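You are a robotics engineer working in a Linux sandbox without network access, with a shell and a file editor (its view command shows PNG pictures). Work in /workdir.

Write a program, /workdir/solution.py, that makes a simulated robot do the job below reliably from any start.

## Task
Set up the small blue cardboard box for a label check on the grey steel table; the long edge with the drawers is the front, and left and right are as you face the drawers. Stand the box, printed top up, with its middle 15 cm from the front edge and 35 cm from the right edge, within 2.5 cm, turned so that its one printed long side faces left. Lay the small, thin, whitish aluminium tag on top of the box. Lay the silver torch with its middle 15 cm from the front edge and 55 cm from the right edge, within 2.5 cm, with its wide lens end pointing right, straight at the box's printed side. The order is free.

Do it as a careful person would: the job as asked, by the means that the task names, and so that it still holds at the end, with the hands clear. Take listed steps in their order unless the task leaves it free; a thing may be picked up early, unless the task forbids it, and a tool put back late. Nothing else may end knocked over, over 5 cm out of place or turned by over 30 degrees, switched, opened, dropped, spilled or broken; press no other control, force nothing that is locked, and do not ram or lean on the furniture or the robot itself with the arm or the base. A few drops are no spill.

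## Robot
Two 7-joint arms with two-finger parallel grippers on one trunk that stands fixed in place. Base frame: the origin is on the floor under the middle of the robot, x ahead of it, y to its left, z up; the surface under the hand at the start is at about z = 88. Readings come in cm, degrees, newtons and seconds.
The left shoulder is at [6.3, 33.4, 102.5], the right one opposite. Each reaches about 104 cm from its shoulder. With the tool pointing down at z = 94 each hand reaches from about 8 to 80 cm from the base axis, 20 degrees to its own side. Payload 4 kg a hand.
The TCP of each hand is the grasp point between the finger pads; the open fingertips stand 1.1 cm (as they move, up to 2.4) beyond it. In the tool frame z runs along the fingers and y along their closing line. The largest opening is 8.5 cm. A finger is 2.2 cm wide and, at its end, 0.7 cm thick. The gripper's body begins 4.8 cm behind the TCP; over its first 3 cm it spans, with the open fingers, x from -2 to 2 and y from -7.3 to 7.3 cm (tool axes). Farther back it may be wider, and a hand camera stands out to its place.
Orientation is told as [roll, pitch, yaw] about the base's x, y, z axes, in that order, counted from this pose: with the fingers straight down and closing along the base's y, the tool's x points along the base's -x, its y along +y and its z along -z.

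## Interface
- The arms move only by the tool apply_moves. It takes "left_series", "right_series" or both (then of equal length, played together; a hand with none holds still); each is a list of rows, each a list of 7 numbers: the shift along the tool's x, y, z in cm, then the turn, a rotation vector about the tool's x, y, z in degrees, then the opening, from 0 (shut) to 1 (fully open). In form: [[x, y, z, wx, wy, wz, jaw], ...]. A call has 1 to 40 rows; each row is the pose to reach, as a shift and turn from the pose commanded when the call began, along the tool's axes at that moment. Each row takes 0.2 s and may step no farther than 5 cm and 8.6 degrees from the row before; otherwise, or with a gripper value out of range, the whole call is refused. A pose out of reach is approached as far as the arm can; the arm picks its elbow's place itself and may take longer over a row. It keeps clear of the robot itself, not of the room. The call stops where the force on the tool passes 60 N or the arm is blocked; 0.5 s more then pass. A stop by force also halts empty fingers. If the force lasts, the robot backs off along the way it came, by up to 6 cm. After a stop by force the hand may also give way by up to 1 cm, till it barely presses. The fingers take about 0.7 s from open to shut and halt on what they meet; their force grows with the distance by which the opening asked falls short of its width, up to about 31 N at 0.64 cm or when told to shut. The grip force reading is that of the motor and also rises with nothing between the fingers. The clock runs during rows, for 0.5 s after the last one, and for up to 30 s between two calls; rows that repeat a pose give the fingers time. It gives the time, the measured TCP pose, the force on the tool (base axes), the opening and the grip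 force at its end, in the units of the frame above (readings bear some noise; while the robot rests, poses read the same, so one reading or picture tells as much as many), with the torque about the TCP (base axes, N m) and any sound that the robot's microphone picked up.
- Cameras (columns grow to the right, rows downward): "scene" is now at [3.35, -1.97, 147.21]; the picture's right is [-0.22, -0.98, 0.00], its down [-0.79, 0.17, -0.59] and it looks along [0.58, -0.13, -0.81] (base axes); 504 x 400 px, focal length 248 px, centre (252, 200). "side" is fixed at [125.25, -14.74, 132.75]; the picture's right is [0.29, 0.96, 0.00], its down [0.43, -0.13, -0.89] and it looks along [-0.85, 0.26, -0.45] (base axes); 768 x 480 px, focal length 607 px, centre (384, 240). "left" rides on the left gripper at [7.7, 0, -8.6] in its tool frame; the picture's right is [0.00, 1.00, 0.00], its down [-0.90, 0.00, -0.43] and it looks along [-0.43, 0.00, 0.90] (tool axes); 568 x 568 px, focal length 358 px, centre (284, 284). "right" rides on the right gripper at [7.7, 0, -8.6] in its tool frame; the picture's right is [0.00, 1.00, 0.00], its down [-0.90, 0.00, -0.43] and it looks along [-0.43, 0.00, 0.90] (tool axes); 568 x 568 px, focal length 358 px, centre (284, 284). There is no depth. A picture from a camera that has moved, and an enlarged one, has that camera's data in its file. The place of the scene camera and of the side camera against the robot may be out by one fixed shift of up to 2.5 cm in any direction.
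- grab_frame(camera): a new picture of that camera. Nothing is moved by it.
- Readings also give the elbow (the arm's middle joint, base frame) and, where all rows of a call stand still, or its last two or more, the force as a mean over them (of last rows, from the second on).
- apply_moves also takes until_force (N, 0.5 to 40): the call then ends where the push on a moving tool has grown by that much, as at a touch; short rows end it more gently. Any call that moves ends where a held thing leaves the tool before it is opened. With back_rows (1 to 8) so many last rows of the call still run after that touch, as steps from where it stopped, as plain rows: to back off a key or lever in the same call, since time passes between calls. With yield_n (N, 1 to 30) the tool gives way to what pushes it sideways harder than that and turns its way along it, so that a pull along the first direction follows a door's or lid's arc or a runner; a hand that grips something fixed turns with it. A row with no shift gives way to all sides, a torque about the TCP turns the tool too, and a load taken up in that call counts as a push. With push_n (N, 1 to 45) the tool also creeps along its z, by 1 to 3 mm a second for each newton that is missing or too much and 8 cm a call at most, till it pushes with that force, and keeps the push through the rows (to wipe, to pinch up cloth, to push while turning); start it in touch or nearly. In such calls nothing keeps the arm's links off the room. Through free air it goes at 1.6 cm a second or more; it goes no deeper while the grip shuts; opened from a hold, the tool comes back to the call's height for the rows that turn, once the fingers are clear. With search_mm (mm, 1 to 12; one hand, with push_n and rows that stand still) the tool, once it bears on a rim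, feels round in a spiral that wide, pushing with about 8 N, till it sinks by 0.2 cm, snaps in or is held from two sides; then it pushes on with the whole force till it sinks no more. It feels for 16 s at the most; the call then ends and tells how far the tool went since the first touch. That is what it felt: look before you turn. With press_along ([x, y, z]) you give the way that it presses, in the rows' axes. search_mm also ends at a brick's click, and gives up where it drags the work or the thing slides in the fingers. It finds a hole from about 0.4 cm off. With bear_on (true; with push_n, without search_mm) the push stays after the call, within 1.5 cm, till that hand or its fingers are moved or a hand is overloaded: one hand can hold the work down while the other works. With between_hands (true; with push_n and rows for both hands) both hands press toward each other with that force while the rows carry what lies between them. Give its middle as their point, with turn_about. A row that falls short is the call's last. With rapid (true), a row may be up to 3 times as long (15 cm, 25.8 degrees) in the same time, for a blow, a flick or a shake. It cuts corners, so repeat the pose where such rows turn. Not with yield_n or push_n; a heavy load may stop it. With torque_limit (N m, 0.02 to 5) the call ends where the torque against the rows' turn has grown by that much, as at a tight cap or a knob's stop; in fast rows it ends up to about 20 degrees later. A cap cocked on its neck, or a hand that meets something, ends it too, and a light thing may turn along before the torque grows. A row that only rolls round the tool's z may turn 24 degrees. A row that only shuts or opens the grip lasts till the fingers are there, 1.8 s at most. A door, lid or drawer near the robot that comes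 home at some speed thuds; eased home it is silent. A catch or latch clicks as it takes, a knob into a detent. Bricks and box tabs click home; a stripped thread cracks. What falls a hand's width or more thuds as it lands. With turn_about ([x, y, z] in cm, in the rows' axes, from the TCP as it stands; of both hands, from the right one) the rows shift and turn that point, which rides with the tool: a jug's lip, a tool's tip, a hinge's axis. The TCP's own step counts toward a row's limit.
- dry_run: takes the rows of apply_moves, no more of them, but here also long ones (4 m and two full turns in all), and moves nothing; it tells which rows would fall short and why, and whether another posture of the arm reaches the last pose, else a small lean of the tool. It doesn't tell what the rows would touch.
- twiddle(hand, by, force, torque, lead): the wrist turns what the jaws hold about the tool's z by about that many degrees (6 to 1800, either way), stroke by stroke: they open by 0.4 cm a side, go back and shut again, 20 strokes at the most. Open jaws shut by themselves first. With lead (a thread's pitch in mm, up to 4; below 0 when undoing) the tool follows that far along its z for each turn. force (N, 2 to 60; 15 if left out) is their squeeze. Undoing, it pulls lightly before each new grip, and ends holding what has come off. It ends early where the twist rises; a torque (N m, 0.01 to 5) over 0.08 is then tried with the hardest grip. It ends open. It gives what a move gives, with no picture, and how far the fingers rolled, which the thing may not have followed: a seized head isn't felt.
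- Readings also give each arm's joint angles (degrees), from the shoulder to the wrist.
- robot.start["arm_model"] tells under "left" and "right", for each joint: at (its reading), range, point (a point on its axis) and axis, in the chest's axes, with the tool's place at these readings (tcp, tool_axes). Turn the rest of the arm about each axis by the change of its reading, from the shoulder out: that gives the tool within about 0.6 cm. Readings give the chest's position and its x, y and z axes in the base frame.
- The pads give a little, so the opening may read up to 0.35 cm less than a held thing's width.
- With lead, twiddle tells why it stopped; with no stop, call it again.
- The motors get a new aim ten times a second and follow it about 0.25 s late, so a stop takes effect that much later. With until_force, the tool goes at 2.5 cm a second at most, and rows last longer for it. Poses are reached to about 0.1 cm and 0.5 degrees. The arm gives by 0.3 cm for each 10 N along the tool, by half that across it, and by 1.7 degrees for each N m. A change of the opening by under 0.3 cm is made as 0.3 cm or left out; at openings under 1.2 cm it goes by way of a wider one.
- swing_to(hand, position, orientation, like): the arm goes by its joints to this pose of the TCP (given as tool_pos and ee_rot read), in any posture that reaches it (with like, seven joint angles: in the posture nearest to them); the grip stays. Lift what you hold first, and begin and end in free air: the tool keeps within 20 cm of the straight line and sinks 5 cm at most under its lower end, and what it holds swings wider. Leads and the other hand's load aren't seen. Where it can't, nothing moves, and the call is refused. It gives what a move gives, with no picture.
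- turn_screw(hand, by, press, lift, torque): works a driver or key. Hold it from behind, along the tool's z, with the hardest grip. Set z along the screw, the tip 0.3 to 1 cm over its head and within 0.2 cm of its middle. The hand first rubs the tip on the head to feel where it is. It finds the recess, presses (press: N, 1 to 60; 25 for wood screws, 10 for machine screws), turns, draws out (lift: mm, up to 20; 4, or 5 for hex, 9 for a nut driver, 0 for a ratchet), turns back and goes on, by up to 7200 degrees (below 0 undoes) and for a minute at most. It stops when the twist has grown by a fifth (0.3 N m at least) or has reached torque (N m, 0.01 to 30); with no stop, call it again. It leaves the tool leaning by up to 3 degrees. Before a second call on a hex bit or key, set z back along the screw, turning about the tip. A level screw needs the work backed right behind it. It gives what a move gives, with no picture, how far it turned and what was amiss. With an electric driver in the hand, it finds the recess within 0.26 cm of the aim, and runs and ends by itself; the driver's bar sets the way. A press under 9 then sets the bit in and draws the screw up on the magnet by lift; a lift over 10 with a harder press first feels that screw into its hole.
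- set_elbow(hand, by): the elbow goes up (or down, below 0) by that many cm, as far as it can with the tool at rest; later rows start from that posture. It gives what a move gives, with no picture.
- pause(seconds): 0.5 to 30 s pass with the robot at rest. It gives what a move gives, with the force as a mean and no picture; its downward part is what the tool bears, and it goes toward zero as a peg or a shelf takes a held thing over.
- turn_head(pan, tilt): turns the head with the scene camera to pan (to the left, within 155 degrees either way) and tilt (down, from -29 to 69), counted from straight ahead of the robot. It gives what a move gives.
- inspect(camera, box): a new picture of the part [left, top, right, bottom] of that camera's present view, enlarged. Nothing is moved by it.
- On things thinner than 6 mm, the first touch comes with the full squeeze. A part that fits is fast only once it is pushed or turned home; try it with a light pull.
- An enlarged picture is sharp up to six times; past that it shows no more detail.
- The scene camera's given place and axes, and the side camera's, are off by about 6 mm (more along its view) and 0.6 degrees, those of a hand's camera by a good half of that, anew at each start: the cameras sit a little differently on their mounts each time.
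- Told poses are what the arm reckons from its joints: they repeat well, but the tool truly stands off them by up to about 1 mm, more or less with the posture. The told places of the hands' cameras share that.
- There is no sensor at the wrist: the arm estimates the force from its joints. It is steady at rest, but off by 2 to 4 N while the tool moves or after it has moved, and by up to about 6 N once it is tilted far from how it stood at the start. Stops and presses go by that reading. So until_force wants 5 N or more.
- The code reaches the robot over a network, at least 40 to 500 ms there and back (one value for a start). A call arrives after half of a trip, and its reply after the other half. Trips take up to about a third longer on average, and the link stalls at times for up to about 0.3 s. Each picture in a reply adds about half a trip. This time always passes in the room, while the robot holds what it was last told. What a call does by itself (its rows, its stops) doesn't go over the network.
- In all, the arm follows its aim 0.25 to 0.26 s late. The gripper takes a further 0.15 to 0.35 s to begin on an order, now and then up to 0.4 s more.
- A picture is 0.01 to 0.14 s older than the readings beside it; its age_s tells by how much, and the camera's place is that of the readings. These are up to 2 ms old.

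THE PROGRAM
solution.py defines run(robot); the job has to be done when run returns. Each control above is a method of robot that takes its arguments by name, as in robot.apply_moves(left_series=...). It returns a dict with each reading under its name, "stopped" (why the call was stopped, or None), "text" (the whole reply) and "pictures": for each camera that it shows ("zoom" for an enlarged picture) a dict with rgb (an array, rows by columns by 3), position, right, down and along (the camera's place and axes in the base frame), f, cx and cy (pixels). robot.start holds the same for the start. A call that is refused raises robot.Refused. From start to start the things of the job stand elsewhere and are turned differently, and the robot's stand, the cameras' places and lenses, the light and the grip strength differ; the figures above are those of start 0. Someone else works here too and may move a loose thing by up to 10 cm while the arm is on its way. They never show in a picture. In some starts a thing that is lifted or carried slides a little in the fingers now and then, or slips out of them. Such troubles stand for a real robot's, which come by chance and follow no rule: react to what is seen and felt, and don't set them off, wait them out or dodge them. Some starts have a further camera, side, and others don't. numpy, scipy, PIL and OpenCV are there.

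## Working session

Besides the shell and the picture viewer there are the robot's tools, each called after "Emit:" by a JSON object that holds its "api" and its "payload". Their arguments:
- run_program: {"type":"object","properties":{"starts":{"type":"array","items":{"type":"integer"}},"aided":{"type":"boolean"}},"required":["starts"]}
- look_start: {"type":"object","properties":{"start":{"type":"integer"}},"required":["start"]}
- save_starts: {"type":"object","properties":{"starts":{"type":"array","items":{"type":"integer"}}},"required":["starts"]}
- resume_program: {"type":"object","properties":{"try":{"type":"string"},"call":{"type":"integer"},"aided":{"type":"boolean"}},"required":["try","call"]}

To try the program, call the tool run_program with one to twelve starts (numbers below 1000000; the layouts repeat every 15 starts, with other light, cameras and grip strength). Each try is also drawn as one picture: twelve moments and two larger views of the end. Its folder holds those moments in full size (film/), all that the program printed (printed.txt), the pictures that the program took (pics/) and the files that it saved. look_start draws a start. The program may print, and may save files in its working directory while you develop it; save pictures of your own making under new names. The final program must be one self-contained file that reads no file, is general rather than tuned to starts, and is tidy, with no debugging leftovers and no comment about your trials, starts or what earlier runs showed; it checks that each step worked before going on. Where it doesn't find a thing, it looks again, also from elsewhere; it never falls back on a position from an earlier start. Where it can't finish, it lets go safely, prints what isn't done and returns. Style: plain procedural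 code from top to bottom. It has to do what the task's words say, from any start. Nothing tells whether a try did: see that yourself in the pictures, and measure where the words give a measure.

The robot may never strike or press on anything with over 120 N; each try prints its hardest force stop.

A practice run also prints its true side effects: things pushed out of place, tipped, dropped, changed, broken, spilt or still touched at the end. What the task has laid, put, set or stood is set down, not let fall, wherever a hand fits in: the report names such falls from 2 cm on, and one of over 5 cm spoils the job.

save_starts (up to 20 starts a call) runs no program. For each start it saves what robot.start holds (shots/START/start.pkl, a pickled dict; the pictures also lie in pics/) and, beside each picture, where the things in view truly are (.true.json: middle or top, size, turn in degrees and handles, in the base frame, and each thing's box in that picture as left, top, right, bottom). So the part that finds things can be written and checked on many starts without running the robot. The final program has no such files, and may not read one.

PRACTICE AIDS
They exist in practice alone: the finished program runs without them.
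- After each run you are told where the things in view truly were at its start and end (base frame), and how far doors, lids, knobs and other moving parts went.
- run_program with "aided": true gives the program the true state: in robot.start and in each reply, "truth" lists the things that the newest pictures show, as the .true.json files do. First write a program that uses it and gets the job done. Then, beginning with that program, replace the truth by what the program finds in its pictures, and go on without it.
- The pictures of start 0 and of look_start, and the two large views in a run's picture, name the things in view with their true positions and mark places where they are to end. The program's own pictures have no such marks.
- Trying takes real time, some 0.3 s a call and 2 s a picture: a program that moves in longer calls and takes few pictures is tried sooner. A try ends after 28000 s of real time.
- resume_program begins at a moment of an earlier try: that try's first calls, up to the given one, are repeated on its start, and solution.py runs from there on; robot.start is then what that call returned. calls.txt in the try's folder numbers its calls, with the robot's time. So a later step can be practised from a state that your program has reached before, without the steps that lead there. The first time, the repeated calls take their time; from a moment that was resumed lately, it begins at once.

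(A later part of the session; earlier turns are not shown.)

Emit:
{"api": "run_program", "payload": {"starts": [100,101,102,103,104,105,106,107,108,109,110,111]}}

```text
start 100: the program ran to its end; ended at 181 s after 81 calls; force stops 0; side effects: none; picture: runs/012_start100/film.png
truly, at the start (base frame, cm): parts box middle [37.2, -21.4, 90.5], turned 45.0 degrees; marking out table middle [77.8, -7.1, 44.0], turned -135.0 degrees; aluminium plate middle [52.5, 4.4, 88.1], turned 4.0 degrees; torch middle [76.6, 10.0, 90.2], turned -45.0 degrees; sanding block middle [45.0, -37.9, 89.5], turned -55.0 degrees; piston balance pan middle [60.5, -52.0, 94.3], slid to 0.0 (shut -0.1, open 0.4); piston balance middle [59.8, -51.3, 90.7], turned -135.0 degrees
truly, at the end (base frame, cm): parts box middle [53.7, -10.7, 90.5], turned 135.0 degrees; marking out table middle [77.8, -7.1, 44.0], turned -135.0 degrees; aluminium plate middle [53.9, -10.4, 93.1], turned -45.0 degrees; torch middle [67.0, 2.9, 90.2], turned -135.0 degrees; marking out table drills drawer middle [49.6, -13.2, 74.2], slid to 0.0 (shut 0.0, open 28.8); sanding block middle [45.0, -37.9, 89.5], turned -55.0 degrees
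truly, parts that move: piston balance pan slides from -1 (shut) to 4 (open) mm: 0 at the start, 0 to 0 on the way, 0 at the end; marking out table drills drawer slides from 0 (shut) to 288 (open) mm: 0 at the start, 0 to 0 on the way, 0 at the end; marking out table bolts drawer slides from 0 (shut) to 288 (open) mm: 0 at the start, 0 to 0 on the way, 0 at the end; marking out table vee blocks drawer slides from 0 (shut) to 288 (open) mm: 0 at the start, 0 to 0 on the way, 0 at the end; marking out table pastes drawer slides from 0 (shut) to 288 (open) mm: 0 at the start, 0 to 0 on the way, 0 at the end
Done: the box, the tag and the torch are in place.
box approach! box tag torch torch | slips 0

start 101: the program ran to its end; ended at 163 s after 79 calls; force stops 0; side effects: none; picture: runs/012_start101/film.png
truly, at the start (base frame, cm): parts box middle [57.5, 1.6, 90.5], turned 45.0 degrees; marking out table middle [81.3, -3.5, 44.0], turned -135.0 degrees; aluminium plate middle [68.9, 4.9, 88.1], turned 94.0 degrees; torch middle [78.8, 12.5, 90.2], turned -45.0 degrees; sanding block middle [49.4, -31.2, 89.5], turned -55.0 degrees
truly, at the end (base frame, cm): parts box middle [56.1, -7.1, 90.5], turned 134.0 degrees; marking out table middle [81.3, -3.5, 44.0], turned -135.0 degrees; aluminium plate middle [55.8, -7.3, 93.1], turned 134.0 degrees; torch middle [70.1, 6.5, 90.2], turned -136.0 degrees; sanding block middle [49.4, -31.2, 89.5], turned -55.0 degrees; piston balance pan middle [65.0, -45.3, 94.3], slid to 0.0 (shut -0.1, open 0.4); piston balance middle [64.3, -44.6, 90.7], turned -135.0 degrees; marking out table drills drawer middle [53.1, -9.6, 74.2], slid to 0.0 (shut 0.0, open 28.8)
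truly, parts that move: piston balance pan slides from -1 (shut) to 4 (open) mm: 0 at the start, 0 to 0 on the way, 0 at the end; marking out table drills drawer slides from 0 (shut) to 288 (open) mm: 0 at the start, 0 to 0 on the way, 0 at the end; marking out table bolts drawer slides from 0 (shut) to 288 (open) mm: 0 at the start, 0 to 0 on the way, 0 at the end; marking out table vee blocks drawer slides from 0 (shut) to 288 (open) mm: 0 at the start, 0 to 0 on the way, 0 at the end; marking out table pastes drawer slides from 0 (shut) to 288 (open) mm: 0 at the start, 0 to 0 on the way, 0 at the end
Done: the box, the tag and the torch are in place.
box tag torch torch | slips 0

start 102: the program ran to its end; ended at 144 s after 79 calls; force stops 0; side effects: none; picture: runs/012_start102/film.png
truly, at the start (base frame, cm): parts box middle [44.9, -20.0, 90.5], turned 45.0 degrees; marking out table middle [84.9, -7.1, 44.0], turned -135.0 degrees; aluminium plate middle [71.3, 7.7, 88.1], turned -157.0 degrees; torch middle [83.0, 6.8, 90.2], turned -45.0 degrees; sanding block middle [54.4, -33.3, 89.5], turned -55.0 degrees; marking out table drills drawer middle [56.6, -13.1, 74.2], slid to 0.0 (shut 0.0, open 28.8); piston balance pan middle [69.9, -47.4, 94.3], slid to 0.0 (shut -0.1, open 0.4); piston balance middle [69.2, -46.7, 90.7], turned -135.0 degrees
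truly, at the end (base frame, cm): parts box middle [59.7, -10.6, 90.5], turned 136.0 degrees; marking out table middle [84.9, -7.1, 44.0], turned -135.0 degrees; aluminium plate middle [59.8, -10.1, 93.1], turned 136.0 degrees; torch middle [73.7, 3.6, 90.2], turned -135.0 degrees; sanding block middle [54.4, -33.3, 89.5], turned -55.0 degrees; marking out table drills drawer middle [56.6, -13.1, 74.2], slid to 0.0 (shut 0.0, open 28.8)
truly, parts that move: marking out table drills drawer slides from 0 (shut) to 288 (open) mm: 0 at the start, 0 to 0 on the way, 0 at the end; piston balance pan slides from -1 (shut) to 4 (open) mm: 0 at the start, 0 to 0 on the way, 0 at the end; marking out table bolts drawer slides from 0 (shut) to 288 (open) mm: 0 at the start, 0 to 0 on the way, 0 at the end; marking out table vee blocks drawer slides from 0 (shut) to 288 (open) mm: 0 at the start, 0 to 0 on the way, 0 at the end; marking out table pastes drawer slides from 0 (shut) to 288 (open) mm: 0 at the start, 0 to 0 on the way, 0 at the end
Done: the box, the tag and the torch are in place.
box tag torch torch | slips 0

start 103: the program ran to its end; ended at 178 s after 97 calls; force stops 0; side effects: none; picture: runs/012_start103/film.png
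truly, at the start (base frame, cm): parts box middle [46.7, -1.3, 90.5], turned 45.0 degrees; marking out table middle [77.8, 0.0, 44.0], turned -135.0 degrees; aluminium plate middle [60.5, 2.4, 88.1], turned -114.0 degrees; torch middle [75.2, 13.6, 90.2], turned -45.0 degrees; sanding block middle [45.7, -27.9, 89.5], turned -55.0 degrees; piston balance pan middle [61.2, -42.0, 94.3], slid to 0.0 (shut -0.1, open 0.4)
truly, at the end (base frame, cm): parts box middle [53.3, -3.4, 90.5], turned 135.0 degrees; marking out table middle [77.8, 0.0, 44.0], turned -135.0 degrees; aluminium plate middle [53.5, -3.2, 93.1], turned -45.0 degrees; torch middle [67.5, 11.2, 90.2], turned -135.0 degrees; piston balance pan middle [61.2, -42.0, 94.3], slid to 0.0 (shut -0.1, open 0.4); sanding block middle [45.7, -27.9, 89.5], turned -55.0 degrees; piston balance middle [60.5, -41.3, 90.7], turned -135.0 degrees; ink pad middle [88.4, -10.6, 88.8], turned -135.0 degrees; marking out table drills drawer middle [49.6, -6.1, 74.2], slid to 0.0 (shut 0.0, open 28.8)
truly, parts that move: piston balance pan slides from -1 (shut) to 4 (open) mm: 0 at the start, 0 to 0 on the way, 0 at the end; marking out table drills drawer slides from 0 (shut) to 288 (open) mm: 0 at the start, 0 to 0 on the way, 0 at the end; marking out table bolts drawer slides from 0 (shut) to 288 (open) mm: 0 at the start, 0 to 0 on the way, 0 at the end; marking out table vee blocks drawer slides from 0 (shut) to 288 (open) mm: 0 at the start, 0 to 0 on the way, 0 at the end; marking out table pastes drawer slides from 0 (shut) to 288 (open) mm: 0 at the start, 0 to 0 on the way, 0 at the end
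Done: the box, the tag and the torch are in place.
box tag approach! tag carry! tag torch carry! torch | slips 1

start 104: the program ran to its end; ended at 175 s after 103 calls; force stops 0; side effects: none; picture: runs/012_start104/film.png
truly, at the start (base frame, cm): parts box middle [43.6, -15.5, 90.5], turned 45.0 degrees; marking out table middle [81.3, -3.5, 44.0], turned -135.0 degrees; aluminium plate middle [61.3, 5.6, 88.1], turned 131.0 degrees; torch middle [81.4, 14.7, 90.2], turned -45.0 degrees; sanding block middle [50.2, -30.4, 89.5], turned -55.0 degrees
truly, at the end (base frame, cm): parts box middle [56.6, -7.1, 90.5], turned 135.0 degrees; marking out table middle [81.3, -3.5, 44.0], turned -135.0 degrees; aluminium plate middle [56.8, -7.3, 93.1], turned 135.0 degrees; torch middle [70.4, 6.5, 90.2], turned -135.0 degrees; sanding block middle [50.2, -30.4, 89.5], turned -55.0 degrees; marking out table drills drawer middle [53.1, -9.6, 74.2], slid to 0.0 (shut 0.0, open 28.8)
truly, parts that move: piston balance pan slides from -1 (shut) to 4 (open) mm: 0 at the start, 0 to 0 on the way, 0 at the end; marking out table drills drawer slides from 0 (shut) to 288 (open) mm: 0 at the start, 0 to 0 on the way, 0 at the end; marking out table bolts drawer slides from 0 (shut) to 288 (open) mm: 0 at the start, 0 to 0 on the way, 0 at the end; marking out table vee blocks drawer slides from 0 (shut) to 288 (open) mm: 0 at the start, 0 to 0 on the way, 0 at the end; marking out table pastes drawer slides from 0 (shut) to 288 (open) mm: 0 at the start, 0 to 0 on the way, 0 at the end
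Done: the box, the tag and the torch are in place.
box tag torch torch carry! torch carry! torch | slips 0

start 105: the program ran to its end; ended at 174 s after 84 calls; force stops 0; side effects: none; picture: runs/012_start105/film.png
truly, at the start (base frame, cm): parts box middle [57.3, -3.9, 90.5], turned 45.0 degrees; marking out table middle [88.4, -3.5, 44.0], turned -135.0 degrees; aluminium plate middle [74.3, 7.0, 88.1], turned -166.0 degrees; torch middle [84.5, 10.7, 90.2], turned -45.0 degrees; sanding block middle [55.7, -32.0, 89.5], turned -55.0 degrees; marking out table drills drawer middle [60.2, -9.6, 74.2], slid to 0.0 (shut 0.0, open 28.8); piston balance pan middle [71.3, -46.1, 94.3], slid to 0.0 (shut -0.1, open 0.4); piston balance middle [70.6, -45.4, 90.7], turned -135.0 degrees
truly, at the end (base frame, cm): parts box middle [63.7, -7.2, 90.5], turned 135.0 degrees; marking out table middle [88.4, -3.5, 44.0], turned -135.0 degrees; aluminium plate middle [63.7, -7.2, 93.1], turned 135.0 degrees; torch middle [77.5, 6.7, 90.2], turned -135.0 degrees; sanding block middle [55.7, -32.0, 89.5], turned -55.0 degrees; marking out table drills drawer middle [60.2, -9.6, 74.2], slid to 0.0 (shut 0.0, open 28.8)
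truly, parts that move: marking out table drills drawer slides from 0 (shut) to 288 (open) mm: 0 at the start, 0 to 0 on the way, 0 at the end; piston balance pan slides from -1 (shut) to 4 (open) mm: 0 at the start, 0 to 0 on the way, 0 at the end; marking out table bolts drawer slides from 0 (shut) to 288 (open) mm: 0 at the start, 0 to 0 on the way, 0 at the end; marking out table vee blocks drawer slides from 0 (shut) to 288 (open) mm: 0 at the start, 0 to 0 on the way, 0 at the end; marking out table pastes drawer slides from 0 (shut) to 288 (open) mm: 0 at the start, 0 to 0 on the way, 0 at the end
Done: the box, the tag and the torch are in place.
box approach! box tag torch torch | slips 0

start 106: the program ran to its end; ended at 171 s after 92 calls; force stops 0; side effects: none; picture: runs/012_start106/film.png
truly, at the start (base frame, cm): parts box middle [62.2, -1.5, 90.5], turned 45.0 degrees; marking out table middle [84.9, -7.1, 44.0], turned -135.0 degrees; aluminium plate middle [65.9, 6.4, 88.1], turned -80.0 degrees; torch middle [84.9, 9.9, 90.2], turned -45.0 degrees; sanding block middle [53.7, -33.9, 89.5], turned -55.0 degrees
truly, at the end (base frame, cm): parts box middle [60.1, -10.6, 90.5], turned 135.0 degrees; marking out table middle [84.9, -7.1, 44.0], turned -135.0 degrees; aluminium plate middle [60.5, -11.2, 93.1], turned -44.0 degrees; torch middle [74.0, 3.0, 90.2], turned -135.0 degrees; sanding block middle [53.7, -33.9, 89.5], turned -55.0 degrees; marking out table drills drawer middle [56.6, -13.1, 74.2], slid to 0.0 (shut 0.0, open 28.8)
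truly, parts that move: piston balance pan slides from -1 (shut) to 4 (open) mm: 0 at the start, 0 to 0 on the way, 0 at the end; marking out table drills drawer slides from 0 (shut) to 288 (open) mm: 0 at the start, 0 to 0 on the way, 0 at the end; marking out table bolts drawer slides from 0 (shut) to 288 (open) mm: 0 at the start, 0 to 0 on the way, 0 at the end; marking out table vee blocks drawer slides from 0 (shut) to 288 (open) mm: 0 at the start, 0 to 0 on the way, 0 at the end; marking out table pastes drawer slides from 0 (shut) to 288 (open) mm: 0 at the start, 0 to 0 on the way, 0 at the end
Done: the box, the tag and the torch are in place.
box tag grip! tag torch torch | slips 0

start 107: the program ran to its end; ended at 168 s after 86 calls; force stops 0; side effects: none; picture: runs/012_start107/film.png
truly, at the start (base frame, cm): parts box middle [46.0, -18.6, 90.5], turned 45.0 degrees; marking out table middle [84.9, -7.1, 44.0], turned -135.0 degrees; aluminium plate middle [65.1, 4.1, 88.1], turned -143.0 degrees; torch middle [82.9, 7.4, 90.2], turned -45.0 degrees; sanding block middle [53.7, -33.9, 89.5], turned -55.0 degrees; piston balance pan middle [69.3, -48.1, 94.3], slid to 0.0 (shut -0.1, open 0.4); marking out table drills drawer middle [56.6, -13.2, 74.2], slid to 0.0 (shut 0.0, open 28.8); piston balance middle [68.6, -47.4, 90.7], turned -135.0 degrees
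truly, at the end (base frame, cm): parts box middle [59.6, -10.0, 90.5], turned 135.0 degrees; marking out table middle [84.9, -7.1, 44.0], turned -135.0 degrees; aluminium plate middle [59.0, -10.4, 93.1], turned 136.0 degrees; torch middle [74.3, 3.7, 90.2], turned -136.0 degrees; sanding block middle [53.7, -33.9, 89.5], turned -55.0 degrees; marking out table drills drawer middle [56.6, -13.2, 74.2], slid to 0.0 (shut 0.0, open 28.8)
truly, parts that move: piston balance pan slides from -1 (shut) to 4 (open) mm: 0 at the start, 0 to 0 on the way, 0 at the end; marking out table drills drawer slides from 0 (shut) to 288 (open) mm: 0 at the start, 0 to 0 on the way, 0 at the end; marking out table bolts drawer slides from 0 (shut) to 288 (open) mm: 0 at the start, 0 to 0 on the way, 0 at the end; marking out table vee blocks drawer slides from 0 (shut) to 288 (open) mm: 0 at the start, 0 to 0 on the way, 0 at the end; marking out table pastes drawer slides from 0 (shut) to 288 (open) mm: 0 at the start, 0 to 0 on the way, 0 at the end
Done: the box, the tag and the torch are in place.
box tag torch approach! torch torch | slips 0

start 108: the program ran to its end; ended at 173 s after 84 calls; force stops 0; side effects: none; picture: runs/012_start108/film.png
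truly, at the start (base frame, cm): parts box middle [43.8, -12.5, 90.5], turned 45.0 degrees; marking out table middle [77.8, -7.1, 44.0], turned -135.0 degrees; aluminium plate middle [54.6, 3.5, 88.1], turned -178.0 degrees; torch middle [74.9, 4.8, 90.2], turned -45.0 degrees; sanding block middle [45.3, -35.3, 89.5], turned -55.0 degrees
truly, at the end (base frame, cm): parts box middle [53.9, -10.5, 90.5], turned 135.0 degrees; marking out table middle [77.8, -7.1, 44.0], turned -135.0 degrees; aluminium plate middle [54.3, -10.6, 93.1], turned 135.0 degrees; torch middle [67.6, 3.5, 90.2], turned -136.0 degrees; sanding block middle [45.3, -35.3, 89.5], turned -55.0 degrees; marking out table drills drawer middle [49.6, -13.1, 74.2], slid to 0.0 (shut 0.0, open 28.8)
truly, parts that move: piston balance pan slides from -1 (shut) to 4 (open) mm: 0 at the start, 0 to 0 on the way, 0 at the end; marking out table drills drawer slides from 0 (shut) to 288 (open) mm: 0 at the start, 0 to 0 on the way, 0 at the end; marking out table bolts drawer slides from 0 (shut) to 288 (open) mm: 0 at the start, 0 to 0 on the way, 0 at the end; marking out table vee blocks drawer slides from 0 (shut) to 288 (open) mm: 0 at the start, 0 to 0 on the way, 0 at the end; marking out table pastes drawer slides from 0 (shut) to 288 (open) mm: 0 at the start, 0 to 0 on the way, 0 at the end
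Done: the box, the tag and the torch are in place.
box tag approach! tag torch torch | slips 0

start 109: the program ran to its end; ended at 207 s after 94 calls; force stops 0; side effects: none; picture: runs/012_start109/film.png
truly, at the start (base frame, cm): parts box middle [42.9, -18.5, 90.5], turned 45.0 degrees; marking out table middle [84.9, -7.1, 44.0], turned -135.0 degrees; aluminium plate middle [66.7, 7.3, 88.1], turned 84.0 degrees; torch middle [83.5, 9.0, 90.2], turned -45.0 degrees; sanding block middle [49.6, -35.5, 89.5], turned -55.0 degrees; piston balance pan middle [65.2, -49.6, 94.3], slid to 0.0 (shut -0.1, open 0.4); piston balance middle [64.5, -48.9, 90.7], turned -135.0 degrees; marking out table drills drawer middle [56.6, -13.2, 74.2], slid to 0.0 (shut 0.0, open 28.8)
truly, at the end (base frame, cm): parts box middle [59.5, -11.0, 90.5], turned 135.0 degrees; marking out table middle [84.9, -7.1, 44.0], turned -135.0 degrees; aluminium plate middle [59.3, -10.5, 93.1], turned 135.0 degrees; torch middle [74.0, 3.2, 90.2], turned -136.0 degrees; sanding block middle [49.6, -35.5, 89.5], turned -55.0 degrees; marking out table drills drawer middle [56.6, -13.2, 74.2], slid to 0.0 (shut 0.0, open 28.8)
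truly, parts that move: piston balance pan slides from -1 (shut) to 4 (open) mm: 0 at the start, 0 to 0 on the way, 0 at the end; marking out table drills drawer slides from 0 (shut) to 288 (open) mm: 0 at the start, 0 to 0 on the way, 0 at the end; marking out table bolts drawer slides from 0 (shut) to 288 (open) mm: 0 at the start, 0 to 0 on the way, 0 at the end; marking out table vee blocks drawer slides from 0 (shut) to 288 (open) mm: 0 at the start, 0 to 0 on the way, 0 at the end; marking out table pastes drawer slides from 0 (shut) to 288 (open) mm: 0 at the start, 0 to 0 on the way, 0 at the end
Done: the box, the tag and the torch are in place.
box tag grip! tag torch torch | slips 0

start 110: the program ran to its end; ended at 170 s after 92 calls; force stops 0; side effects: none; picture: runs/012_start110/film.png
truly, at the start (base frame, cm): parts box middle [49.9, -15.3, 90.5], turned 45.0 degrees; marking out table middle [81.3, -10.6, 44.0], turned -135.0 degrees; aluminium plate middle [70.1, 0.5, 88.1], turned 48.0 degrees; torch middle [79.8, 5.1, 90.2], turned -45.0 degrees; sanding block middle [50.5, -37.2, 89.5], turned -55.0 degrees; marking out table drills drawer middle [53.1, -16.7, 74.2], slid to 0.0 (shut 0.0, open 28.8); piston balance pan middle [66.0, -51.3, 94.3], slid to 0.0 (shut -0.1, open 0.4); piston balance middle [65.3, -50.6, 90.7], turned -135.0 degrees
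truly, at the end (base frame, cm): parts box middle [56.4, -14.4, 90.5], turned 135.0 degrees; marking out table middle [81.3, -10.6, 44.0], turned -135.0 degrees; aluminium plate middle [56.0, -14.5, 93.1], turned 135.0 degrees; torch middle [70.7, -0.4, 90.2], turned -135.0 degrees; sanding block middle [50.5, -37.2, 89.5], turned -55.0 degrees; marking out table drills drawer middle [53.1, -16.7, 74.2], slid to 0.0 (shut 0.0, open 28.8)
truly, parts that move: marking out table drills drawer slides from 0 (shut) to 288 (open) mm: 0 at the start, 0 to 0 on the way, 0 at the end; piston balance pan slides from -1 (shut) to 4 (open) mm: 0 at the start, 0 to 0 on the way, 0 at the end; marking out table bolts drawer slides from 0 (shut) to 288 (open) mm: 0 at the start, 0 to 0 on the way, 0 at the end; marking out table vee blocks drawer slides from 0 (shut) to 288 (open) mm: 0 at the start, 0 to 0 on the way, 0 at the end; marking out table pastes drawer slides from 0 (shut) to 288 (open) mm: 0 at the start, 0 to 0 on the way, 0 at the end
Done: the box, the tag and the torch are in place.
box approach! box tag torch torch | slips 0

start 111: the program ran to its end; ended at 135 s after 70 calls; force stops 0; side effects: none; picture: runs/012_start111/film.png
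truly, at the start (base frame, cm): parts box middle [32.9, 18.8, 90.5], turned 90.0 degrees; marking out table middle [55.0, 50.0, 44.0], turned -90.0 degrees; aluminium plate middle [37.8, 39.2, 88.1], turned 158.0 degrees; torch middle [42.0, 59.5, 90.2], turned 0.0 degrees; sanding block middle [52.0, 9.8, 89.5], turned -10.0 degrees; piston balance pan middle [73.0, 10.8, 94.3], slid to 0.0 (shut -0.1, open 0.4); piston balance middle [72.0, 10.8, 90.7], turned -90.0 degrees; funnel middle [72.0, 29.8, 94.2], turned -90.0 degrees; marking out table drills drawer middle [39.4, 25.8, 74.2], slid to 0.0 (shut 0.0, open 28.8)
truly, at the end (base frame, cm): parts box middle [40.3, 30.4, 90.5], turned 180.0 degrees; marking out table middle [55.0, 50.0, 44.0], turned -90.0 degrees; aluminium plate middle [40.1, 30.8, 93.1], turned 180.0 degrees; torch middle [40.5, 49.7, 90.2], turned -91.0 degrees; sanding block middle [52.0, 9.8, 89.5], turned -10.0 degrees; funnel middle [72.0, 29.8, 94.2], turned -90.0 degrees; ink pad middle [70.0, 50.0, 88.8], turned -90.0 degrees; marking out table drills drawer middle [39.4, 25.8, 74.2], slid to 0.0 (shut 0.0, open 28.8)
truly, parts that move: piston balance pan slides from -1 (shut) to 4 (open) mm: 0 at the start, 0 to 0 on the way, 0 at the end; marking out table drills drawer slides from 0 (shut) to 288 (open) mm: 0 at the start, 0 to 0 on the way, 0 at the end; marking out table bolts drawer slides from 0 (shut) to 288 (open) mm: 0 at the start, 0 to 0 on the way, 0 at the end; marking out table vee blocks drawer slides from 0 (shut) to 288 (open) mm: 0 at the start, 0 to 0 on the way, 0 at the end; marking out table pastes drawer slides from 0 (shut) to 288 (open) mm: 0 at the start, 0 to 0 on the way, 0 at the end
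Done: the box, the tag and the torch are in place.
box tag torch approach! torch | slips 0
```

```bash
cd /workdir && cat > lg.sh <<'EOF'
#!/bin/bash
# lg.sh RUN PATTERN BEFORE AFTER
grep -v 'score 0.[0-3]' runs/$1/log.txt | sed -E 's/\[ *-?[0-9]+( +-?[0-9]+){6}\]//; s/\([0-9.]+s\)//' | cut -c1-170 | grep -B$3 -A$4 "$2"
EOF
chmod +x lg.sh; ./lg.sh 012_start106 'grip FAILED' 16 12; echo =====; ./lg.sh 012_start109 'grip FAILED' 16 12
```

```text
  find_shape box score 0.94 share 1.00 [34.82 15.53 88.   91.4 ]  
  print_contrast side 1 0.14584307372570038 
  plan_step tag -> ('tag', 'left 0 0.0 5.8 0.0', 15, array([34.82, 15.53, 93.  , 91.4 ])) 
TRANSFER tag
     65.4 l 4  [ 65.97   8.98 100.02 101.4   15.1 ] 8.52 0.1 Fz 1.8  
  picture 8 left tag
  find_shape tag score 0.95 share 1.00 [51.24  7.3  88.   55.4 ]  
     67.1 l 3  [ 65.92   7.27  95.21 100.37  15.1 ] 5.84 0.1 Fz 0.9  
  picture 9 left tag
  find_shape tag score 0.93 share 1.00 [51.3   7.24 88.   56.15]  
  approach OK 
     68.6 l 1  [ 66.1    7.3   94.83 101.43  14.6 ] 5.84 0.1 Fz 1.5  
     71.4 l 11 6 [ 66.16   6.13  90.64 101.37  15.1 ] 5.84 0.1 Fz 1.2  
     74.1 l 13 5 [ 66.28   6.12  90.11 100.9   15.1 ] 5.84 0.0 Fz 2.2  stop 11 (left hand): touch
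     75.3 l 3  [ 66.2    6.13  90.21 100.9   15.1 ] 5.84 0.0 Fz 1.0  
     77.2 l 3  [ 66.17   6.11  90.5  100.8   15.2 ] 3.04 0.3 Fz 5.6  
  grip FAILED 
     79.2 l 3  [ 66.19   6.13  90.51 100.9   15.1 ] 5.84 0.1 Fz 1.5  
     80.7 l 4  [ 66.04   7.36  94.62 100.9   15.1 ] 5.84 0.1 Fz -0.7  
     81.7 l 2  [ 65.56   8.99 101.08 101.    15.1 ] 8.52 0.1 Fz -0.6  
  picture 10 left tag
  find_shape tag score 0.92 share 0.67 [60.84  7.26 88.   58.4 ]  
  plan_step tag -> ('tag', 'left 0 0.0 5.1 0.0', 30, array([34.82, 15.53, 93.  , 91.4 ])) 
TRANSFER tag
     84.6 l 3  [ 71.56  18.65 100.   103.45  30.  ] 8.52 0.1 Fz 1.5  
  picture 11 left tag
  find_shape tag score 0.96 share 1.00 [60.43  7.31 88.   58.4 ]  
     87.3 l 4  [ 72.03  15.68  94.9  103.45  30.1 ] 5.12 0.1 Fz 0.9  
  picture 12 left tag
=====
  find_shape box score 0.97 share 1.00 [35.18 14.65 88.   89.35]  
  print_contrast side 1 0.15038064122200012 
  plan_step tag -> ('tag', 'left 0 0.0 5.8 0.0', 10, array([35.18, 14.65, 93.  , 89.35])) 
TRANSFER tag
     77.8 l 7  [ 66.77   8.6  100.    83.32  10.1 ] 8.52 0.0 Fz -0.1  
  picture 8 left tag
  find_shape tag score 0.83 share 1.00 [53.03  6.68 88.   39.1 ]  
     80.2 l 3  [66.58  7.97 95.22 83.67 10.  ] 5.84 0.1 Fz -0.2  
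  picture 9 left tag
  find_shape tag score 0.77 share 1.00 [53.12  6.77 88.   38.35]  
  approach OK 
     82.2 l 1  [66.78  7.98 94.97 83.68 10.1 ] 5.84 0.0 Fz 0.1  
     85.4 l 12 6 [66.66  7.22 90.55 83.33 10.  ] 5.84 0.0 Fz -0.7  
     88.5 l 13 5 [66.68  7.16 90.06 82.82 10.  ] 5.84 0.4 Fz 0.7  stop 11 (left hand): touch
     90.6 l 3  [66.65  7.06 90.22 82.83 10.  ] 5.84 0.2 Fz -0.5  
     92.5 l 3  [66.61  7.05 90.47 82.8  10.  ] 3.08 1.4 Fz 3.9  
  grip FAILED 
     94.9 l 3  [66.6   7.05 90.48 82.82 10.  ] 5.84 0.1 Fz -0.5  
     96.5 l 4  [66.75  7.86 94.55 82.82 10.  ] 5.84 0.0 Fz -0.4  
     98.3 l 2  [ 66.9    8.96 101.3   82.85  10.  ] 8.52 0.1 Fz -0.3  
  picture 10 left tag
  find_shape tag score 0.88 share 1.00 [49.2  13.34 88.   40.6 ]  
  plan_step tag -> ('tag', 'right 0 0.0 5.8 180.0', 15, array([35.18, 14.65, 93.  , 89.35])) 
TRANSFER tag
    103.0 l 13  [ 37.82  44.9  120.02  90.1    0.2 ] 8.52 0.1 Fz -0.9  
    106.8 r 15  [ 68.39  -2.16  99.98 265.27  14.8 ] 8.52 0.1 Fz 0.3  
  picture 11 right tag
  find_shape tag score 0.96 share 1.00 [48.94 13.96 88.   40.6 ]  
    109.0 r 3  [ 68.69  -1.56  95.34 265.78  15.3 ] 5.8 0.0 Fz 0.0  
```

```bash
cd /workdir && ./lg.sh 012_start104 'carry FAILED' 5 6; echo ====; ./lg.sh 012_start103 'carry FAILED' 5 7
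```

```text
    123.7 r 1  [ 65.84   8.28  94.99 255.04  25.  ] 5.81 0.0 Fz 2.4  
    126.6 r 12 6 [ 66.33  10.05  90.91 255.04  25.  ] 5.81 0.1 Fz 1.9  
    128.4 r 3  [ 66.33  10.06  90.95 255.04  25.  ] 2.96 18.0 Fz 2.0  
  grip OK 
    129.3 r 2  [ 66.33  10.12  92.92 255.07  25.  ] 2.55 9.9 Fz 1.9  
  carry FAILED 
    131.1 r 3  [ 66.33  10.12  92.92 254.57  25.  ] 5.85 0.1 Fz 0.7  
    132.6 r 4  [ 65.83   8.26  96.99 255.04  24.6 ] 5.85 0.1 Fz 0.5  
    133.7 r 2  [ 65.17   5.64 102.86 254.54  25.1 ] 8.53 0.0 Fz 0.9  
  picture 16 right torch
  find_shape torch score 0.77 share 1.00 [  52.59   10.43   88.   -150.75]  
  plan_step torch -> ('torch', 'right 0 -2.5 5.8 0.0', 25, array([  55.,   15.,   88., -180.])) 
--
    139.3 r 1  [ 65.95   8.68  94.99 254.16  24.8 ] 5.85 0.1 Fz 1.2  
    142.2 r 12 6 [ 66.43  10.62  90.87 254.16  24.9 ] 5.85 0.1 Fz 1.5  
    144.0 r 3  [ 66.43  10.61  90.89 254.22  24.8 ] 2.96 18.3 Fz 1.9  
  grip OK 
    145.1 r 2  [ 66.37  10.56  93.02 254.17  25.3 ] 2.48 9.4 Fz 1.6  
  carry FAILED 
    146.7 r 3  [ 66.35  10.56  92.92 254.17  25.3 ] 5.88 0.1 Fz 0.9  
    148.1 r 4  [ 65.88   8.71  97.04 254.26  25.3 ] 5.88 0.1 Fz 0.8  
    149.3 r 2  [ 65.08   6.03 102.88 254.21  25.3 ] 8.53 0.1 Fz 1.3  
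  picture 19 right torch
  find_shape torch score 0.77 share 1.00 [  52.72   10.24   88.   -150.  ]  
  plan_step torch -> ('torch', 'right 0 -2.5 5.8 0.0', 25, array([  55.,   15.,   88., -180.])) 
====
     81.7 r 3  [ 67.34  -1.17  90.21 249.1   14.9 ] 5.84 0.0 Fz -0.2  
     83.4 r 3  [ 67.33  -1.09  90.43 249.1   15.  ] 4.0 17.7 Fz 2.4  
  grip OK 
     84.4 r 2  [ 67.25  -1.09  92.31 249.1   14.9 ] 4.0 17.7 Fz 0.7  
     87.2 r 16  [ 57.78  -2.3   97.02 293.9   14.9 ] 3.04 0.1 Fz 0.1  stop 12 (right hand): the held thing left the tool
  carry FAILED 
     88.8 r 3  [ 57.79  -2.29  97.04 293.9   14.9 ] 5.84 0.1 Fz -0.4  
     90.1 r 4  [ 58.25  -3.38 101.44 293.85  14.8 ] 5.84 0.0 Fz 0.8  
     91.0 r 2  [ 58.91  -4.9  107.59 293.87  14.9 ] 8.51 0.0 Fz -0.3  
  picture 12 right tag
  find_shape box score 1.07 share 1.00 [35.27 15.33 88.   89.85]  
  find_shape tag score 0.90 share 0.96 [40.96 20.24 88.   92.85]  
  plan_step tag -> ('tag', 'right 0 -2.0 5.4 0.0', 0, array([35.27, 15.33, 93.  , 89.85])) 
--
    135.2 l 12 6 [ 73.3   15.88  90.76 135.75  15.  ] 5.8 0.1 Fz -1.8  
    137.0 l 3  [ 73.32  15.87  90.9  135.65  15.  ] 3.04 18.6 Fz -0.8  
  grip OK 
    137.9 l 2  [ 73.29  15.92  92.86 135.77  14.8 ] 2.97 17.8 Fz -2.4  
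    139.5 l 5  [ 66.65  15.03  93.25 105.11  15.3 ] 2.16 2.6 Fz 1.6  
  carry FAILED 
    141.7 l 3  [ 66.63  15.02  93.21 105.01  15.3 ] 5.84 0.1 Fz -1.3  
    143.1 l 4  [ 66.21  16.18  97.17 105.52  15.2 ] 5.84 0.0 Fz -2.0  
    144.6 l 2  [ 65.98  17.82 103.85 105.02  15.2 ] 8.51 0.0 Fz -1.1  
  picture 18 left torch
  find_shape torch score 0.89 share 1.00 [  57.29   14.81   88.   -104.4 ]  
  plan_step torch -> ('torch', 'left 0 -2.5 5.8 0.0', 0, array([  55.,   15.,   88., -180.])) 
TRANSFER torch
```

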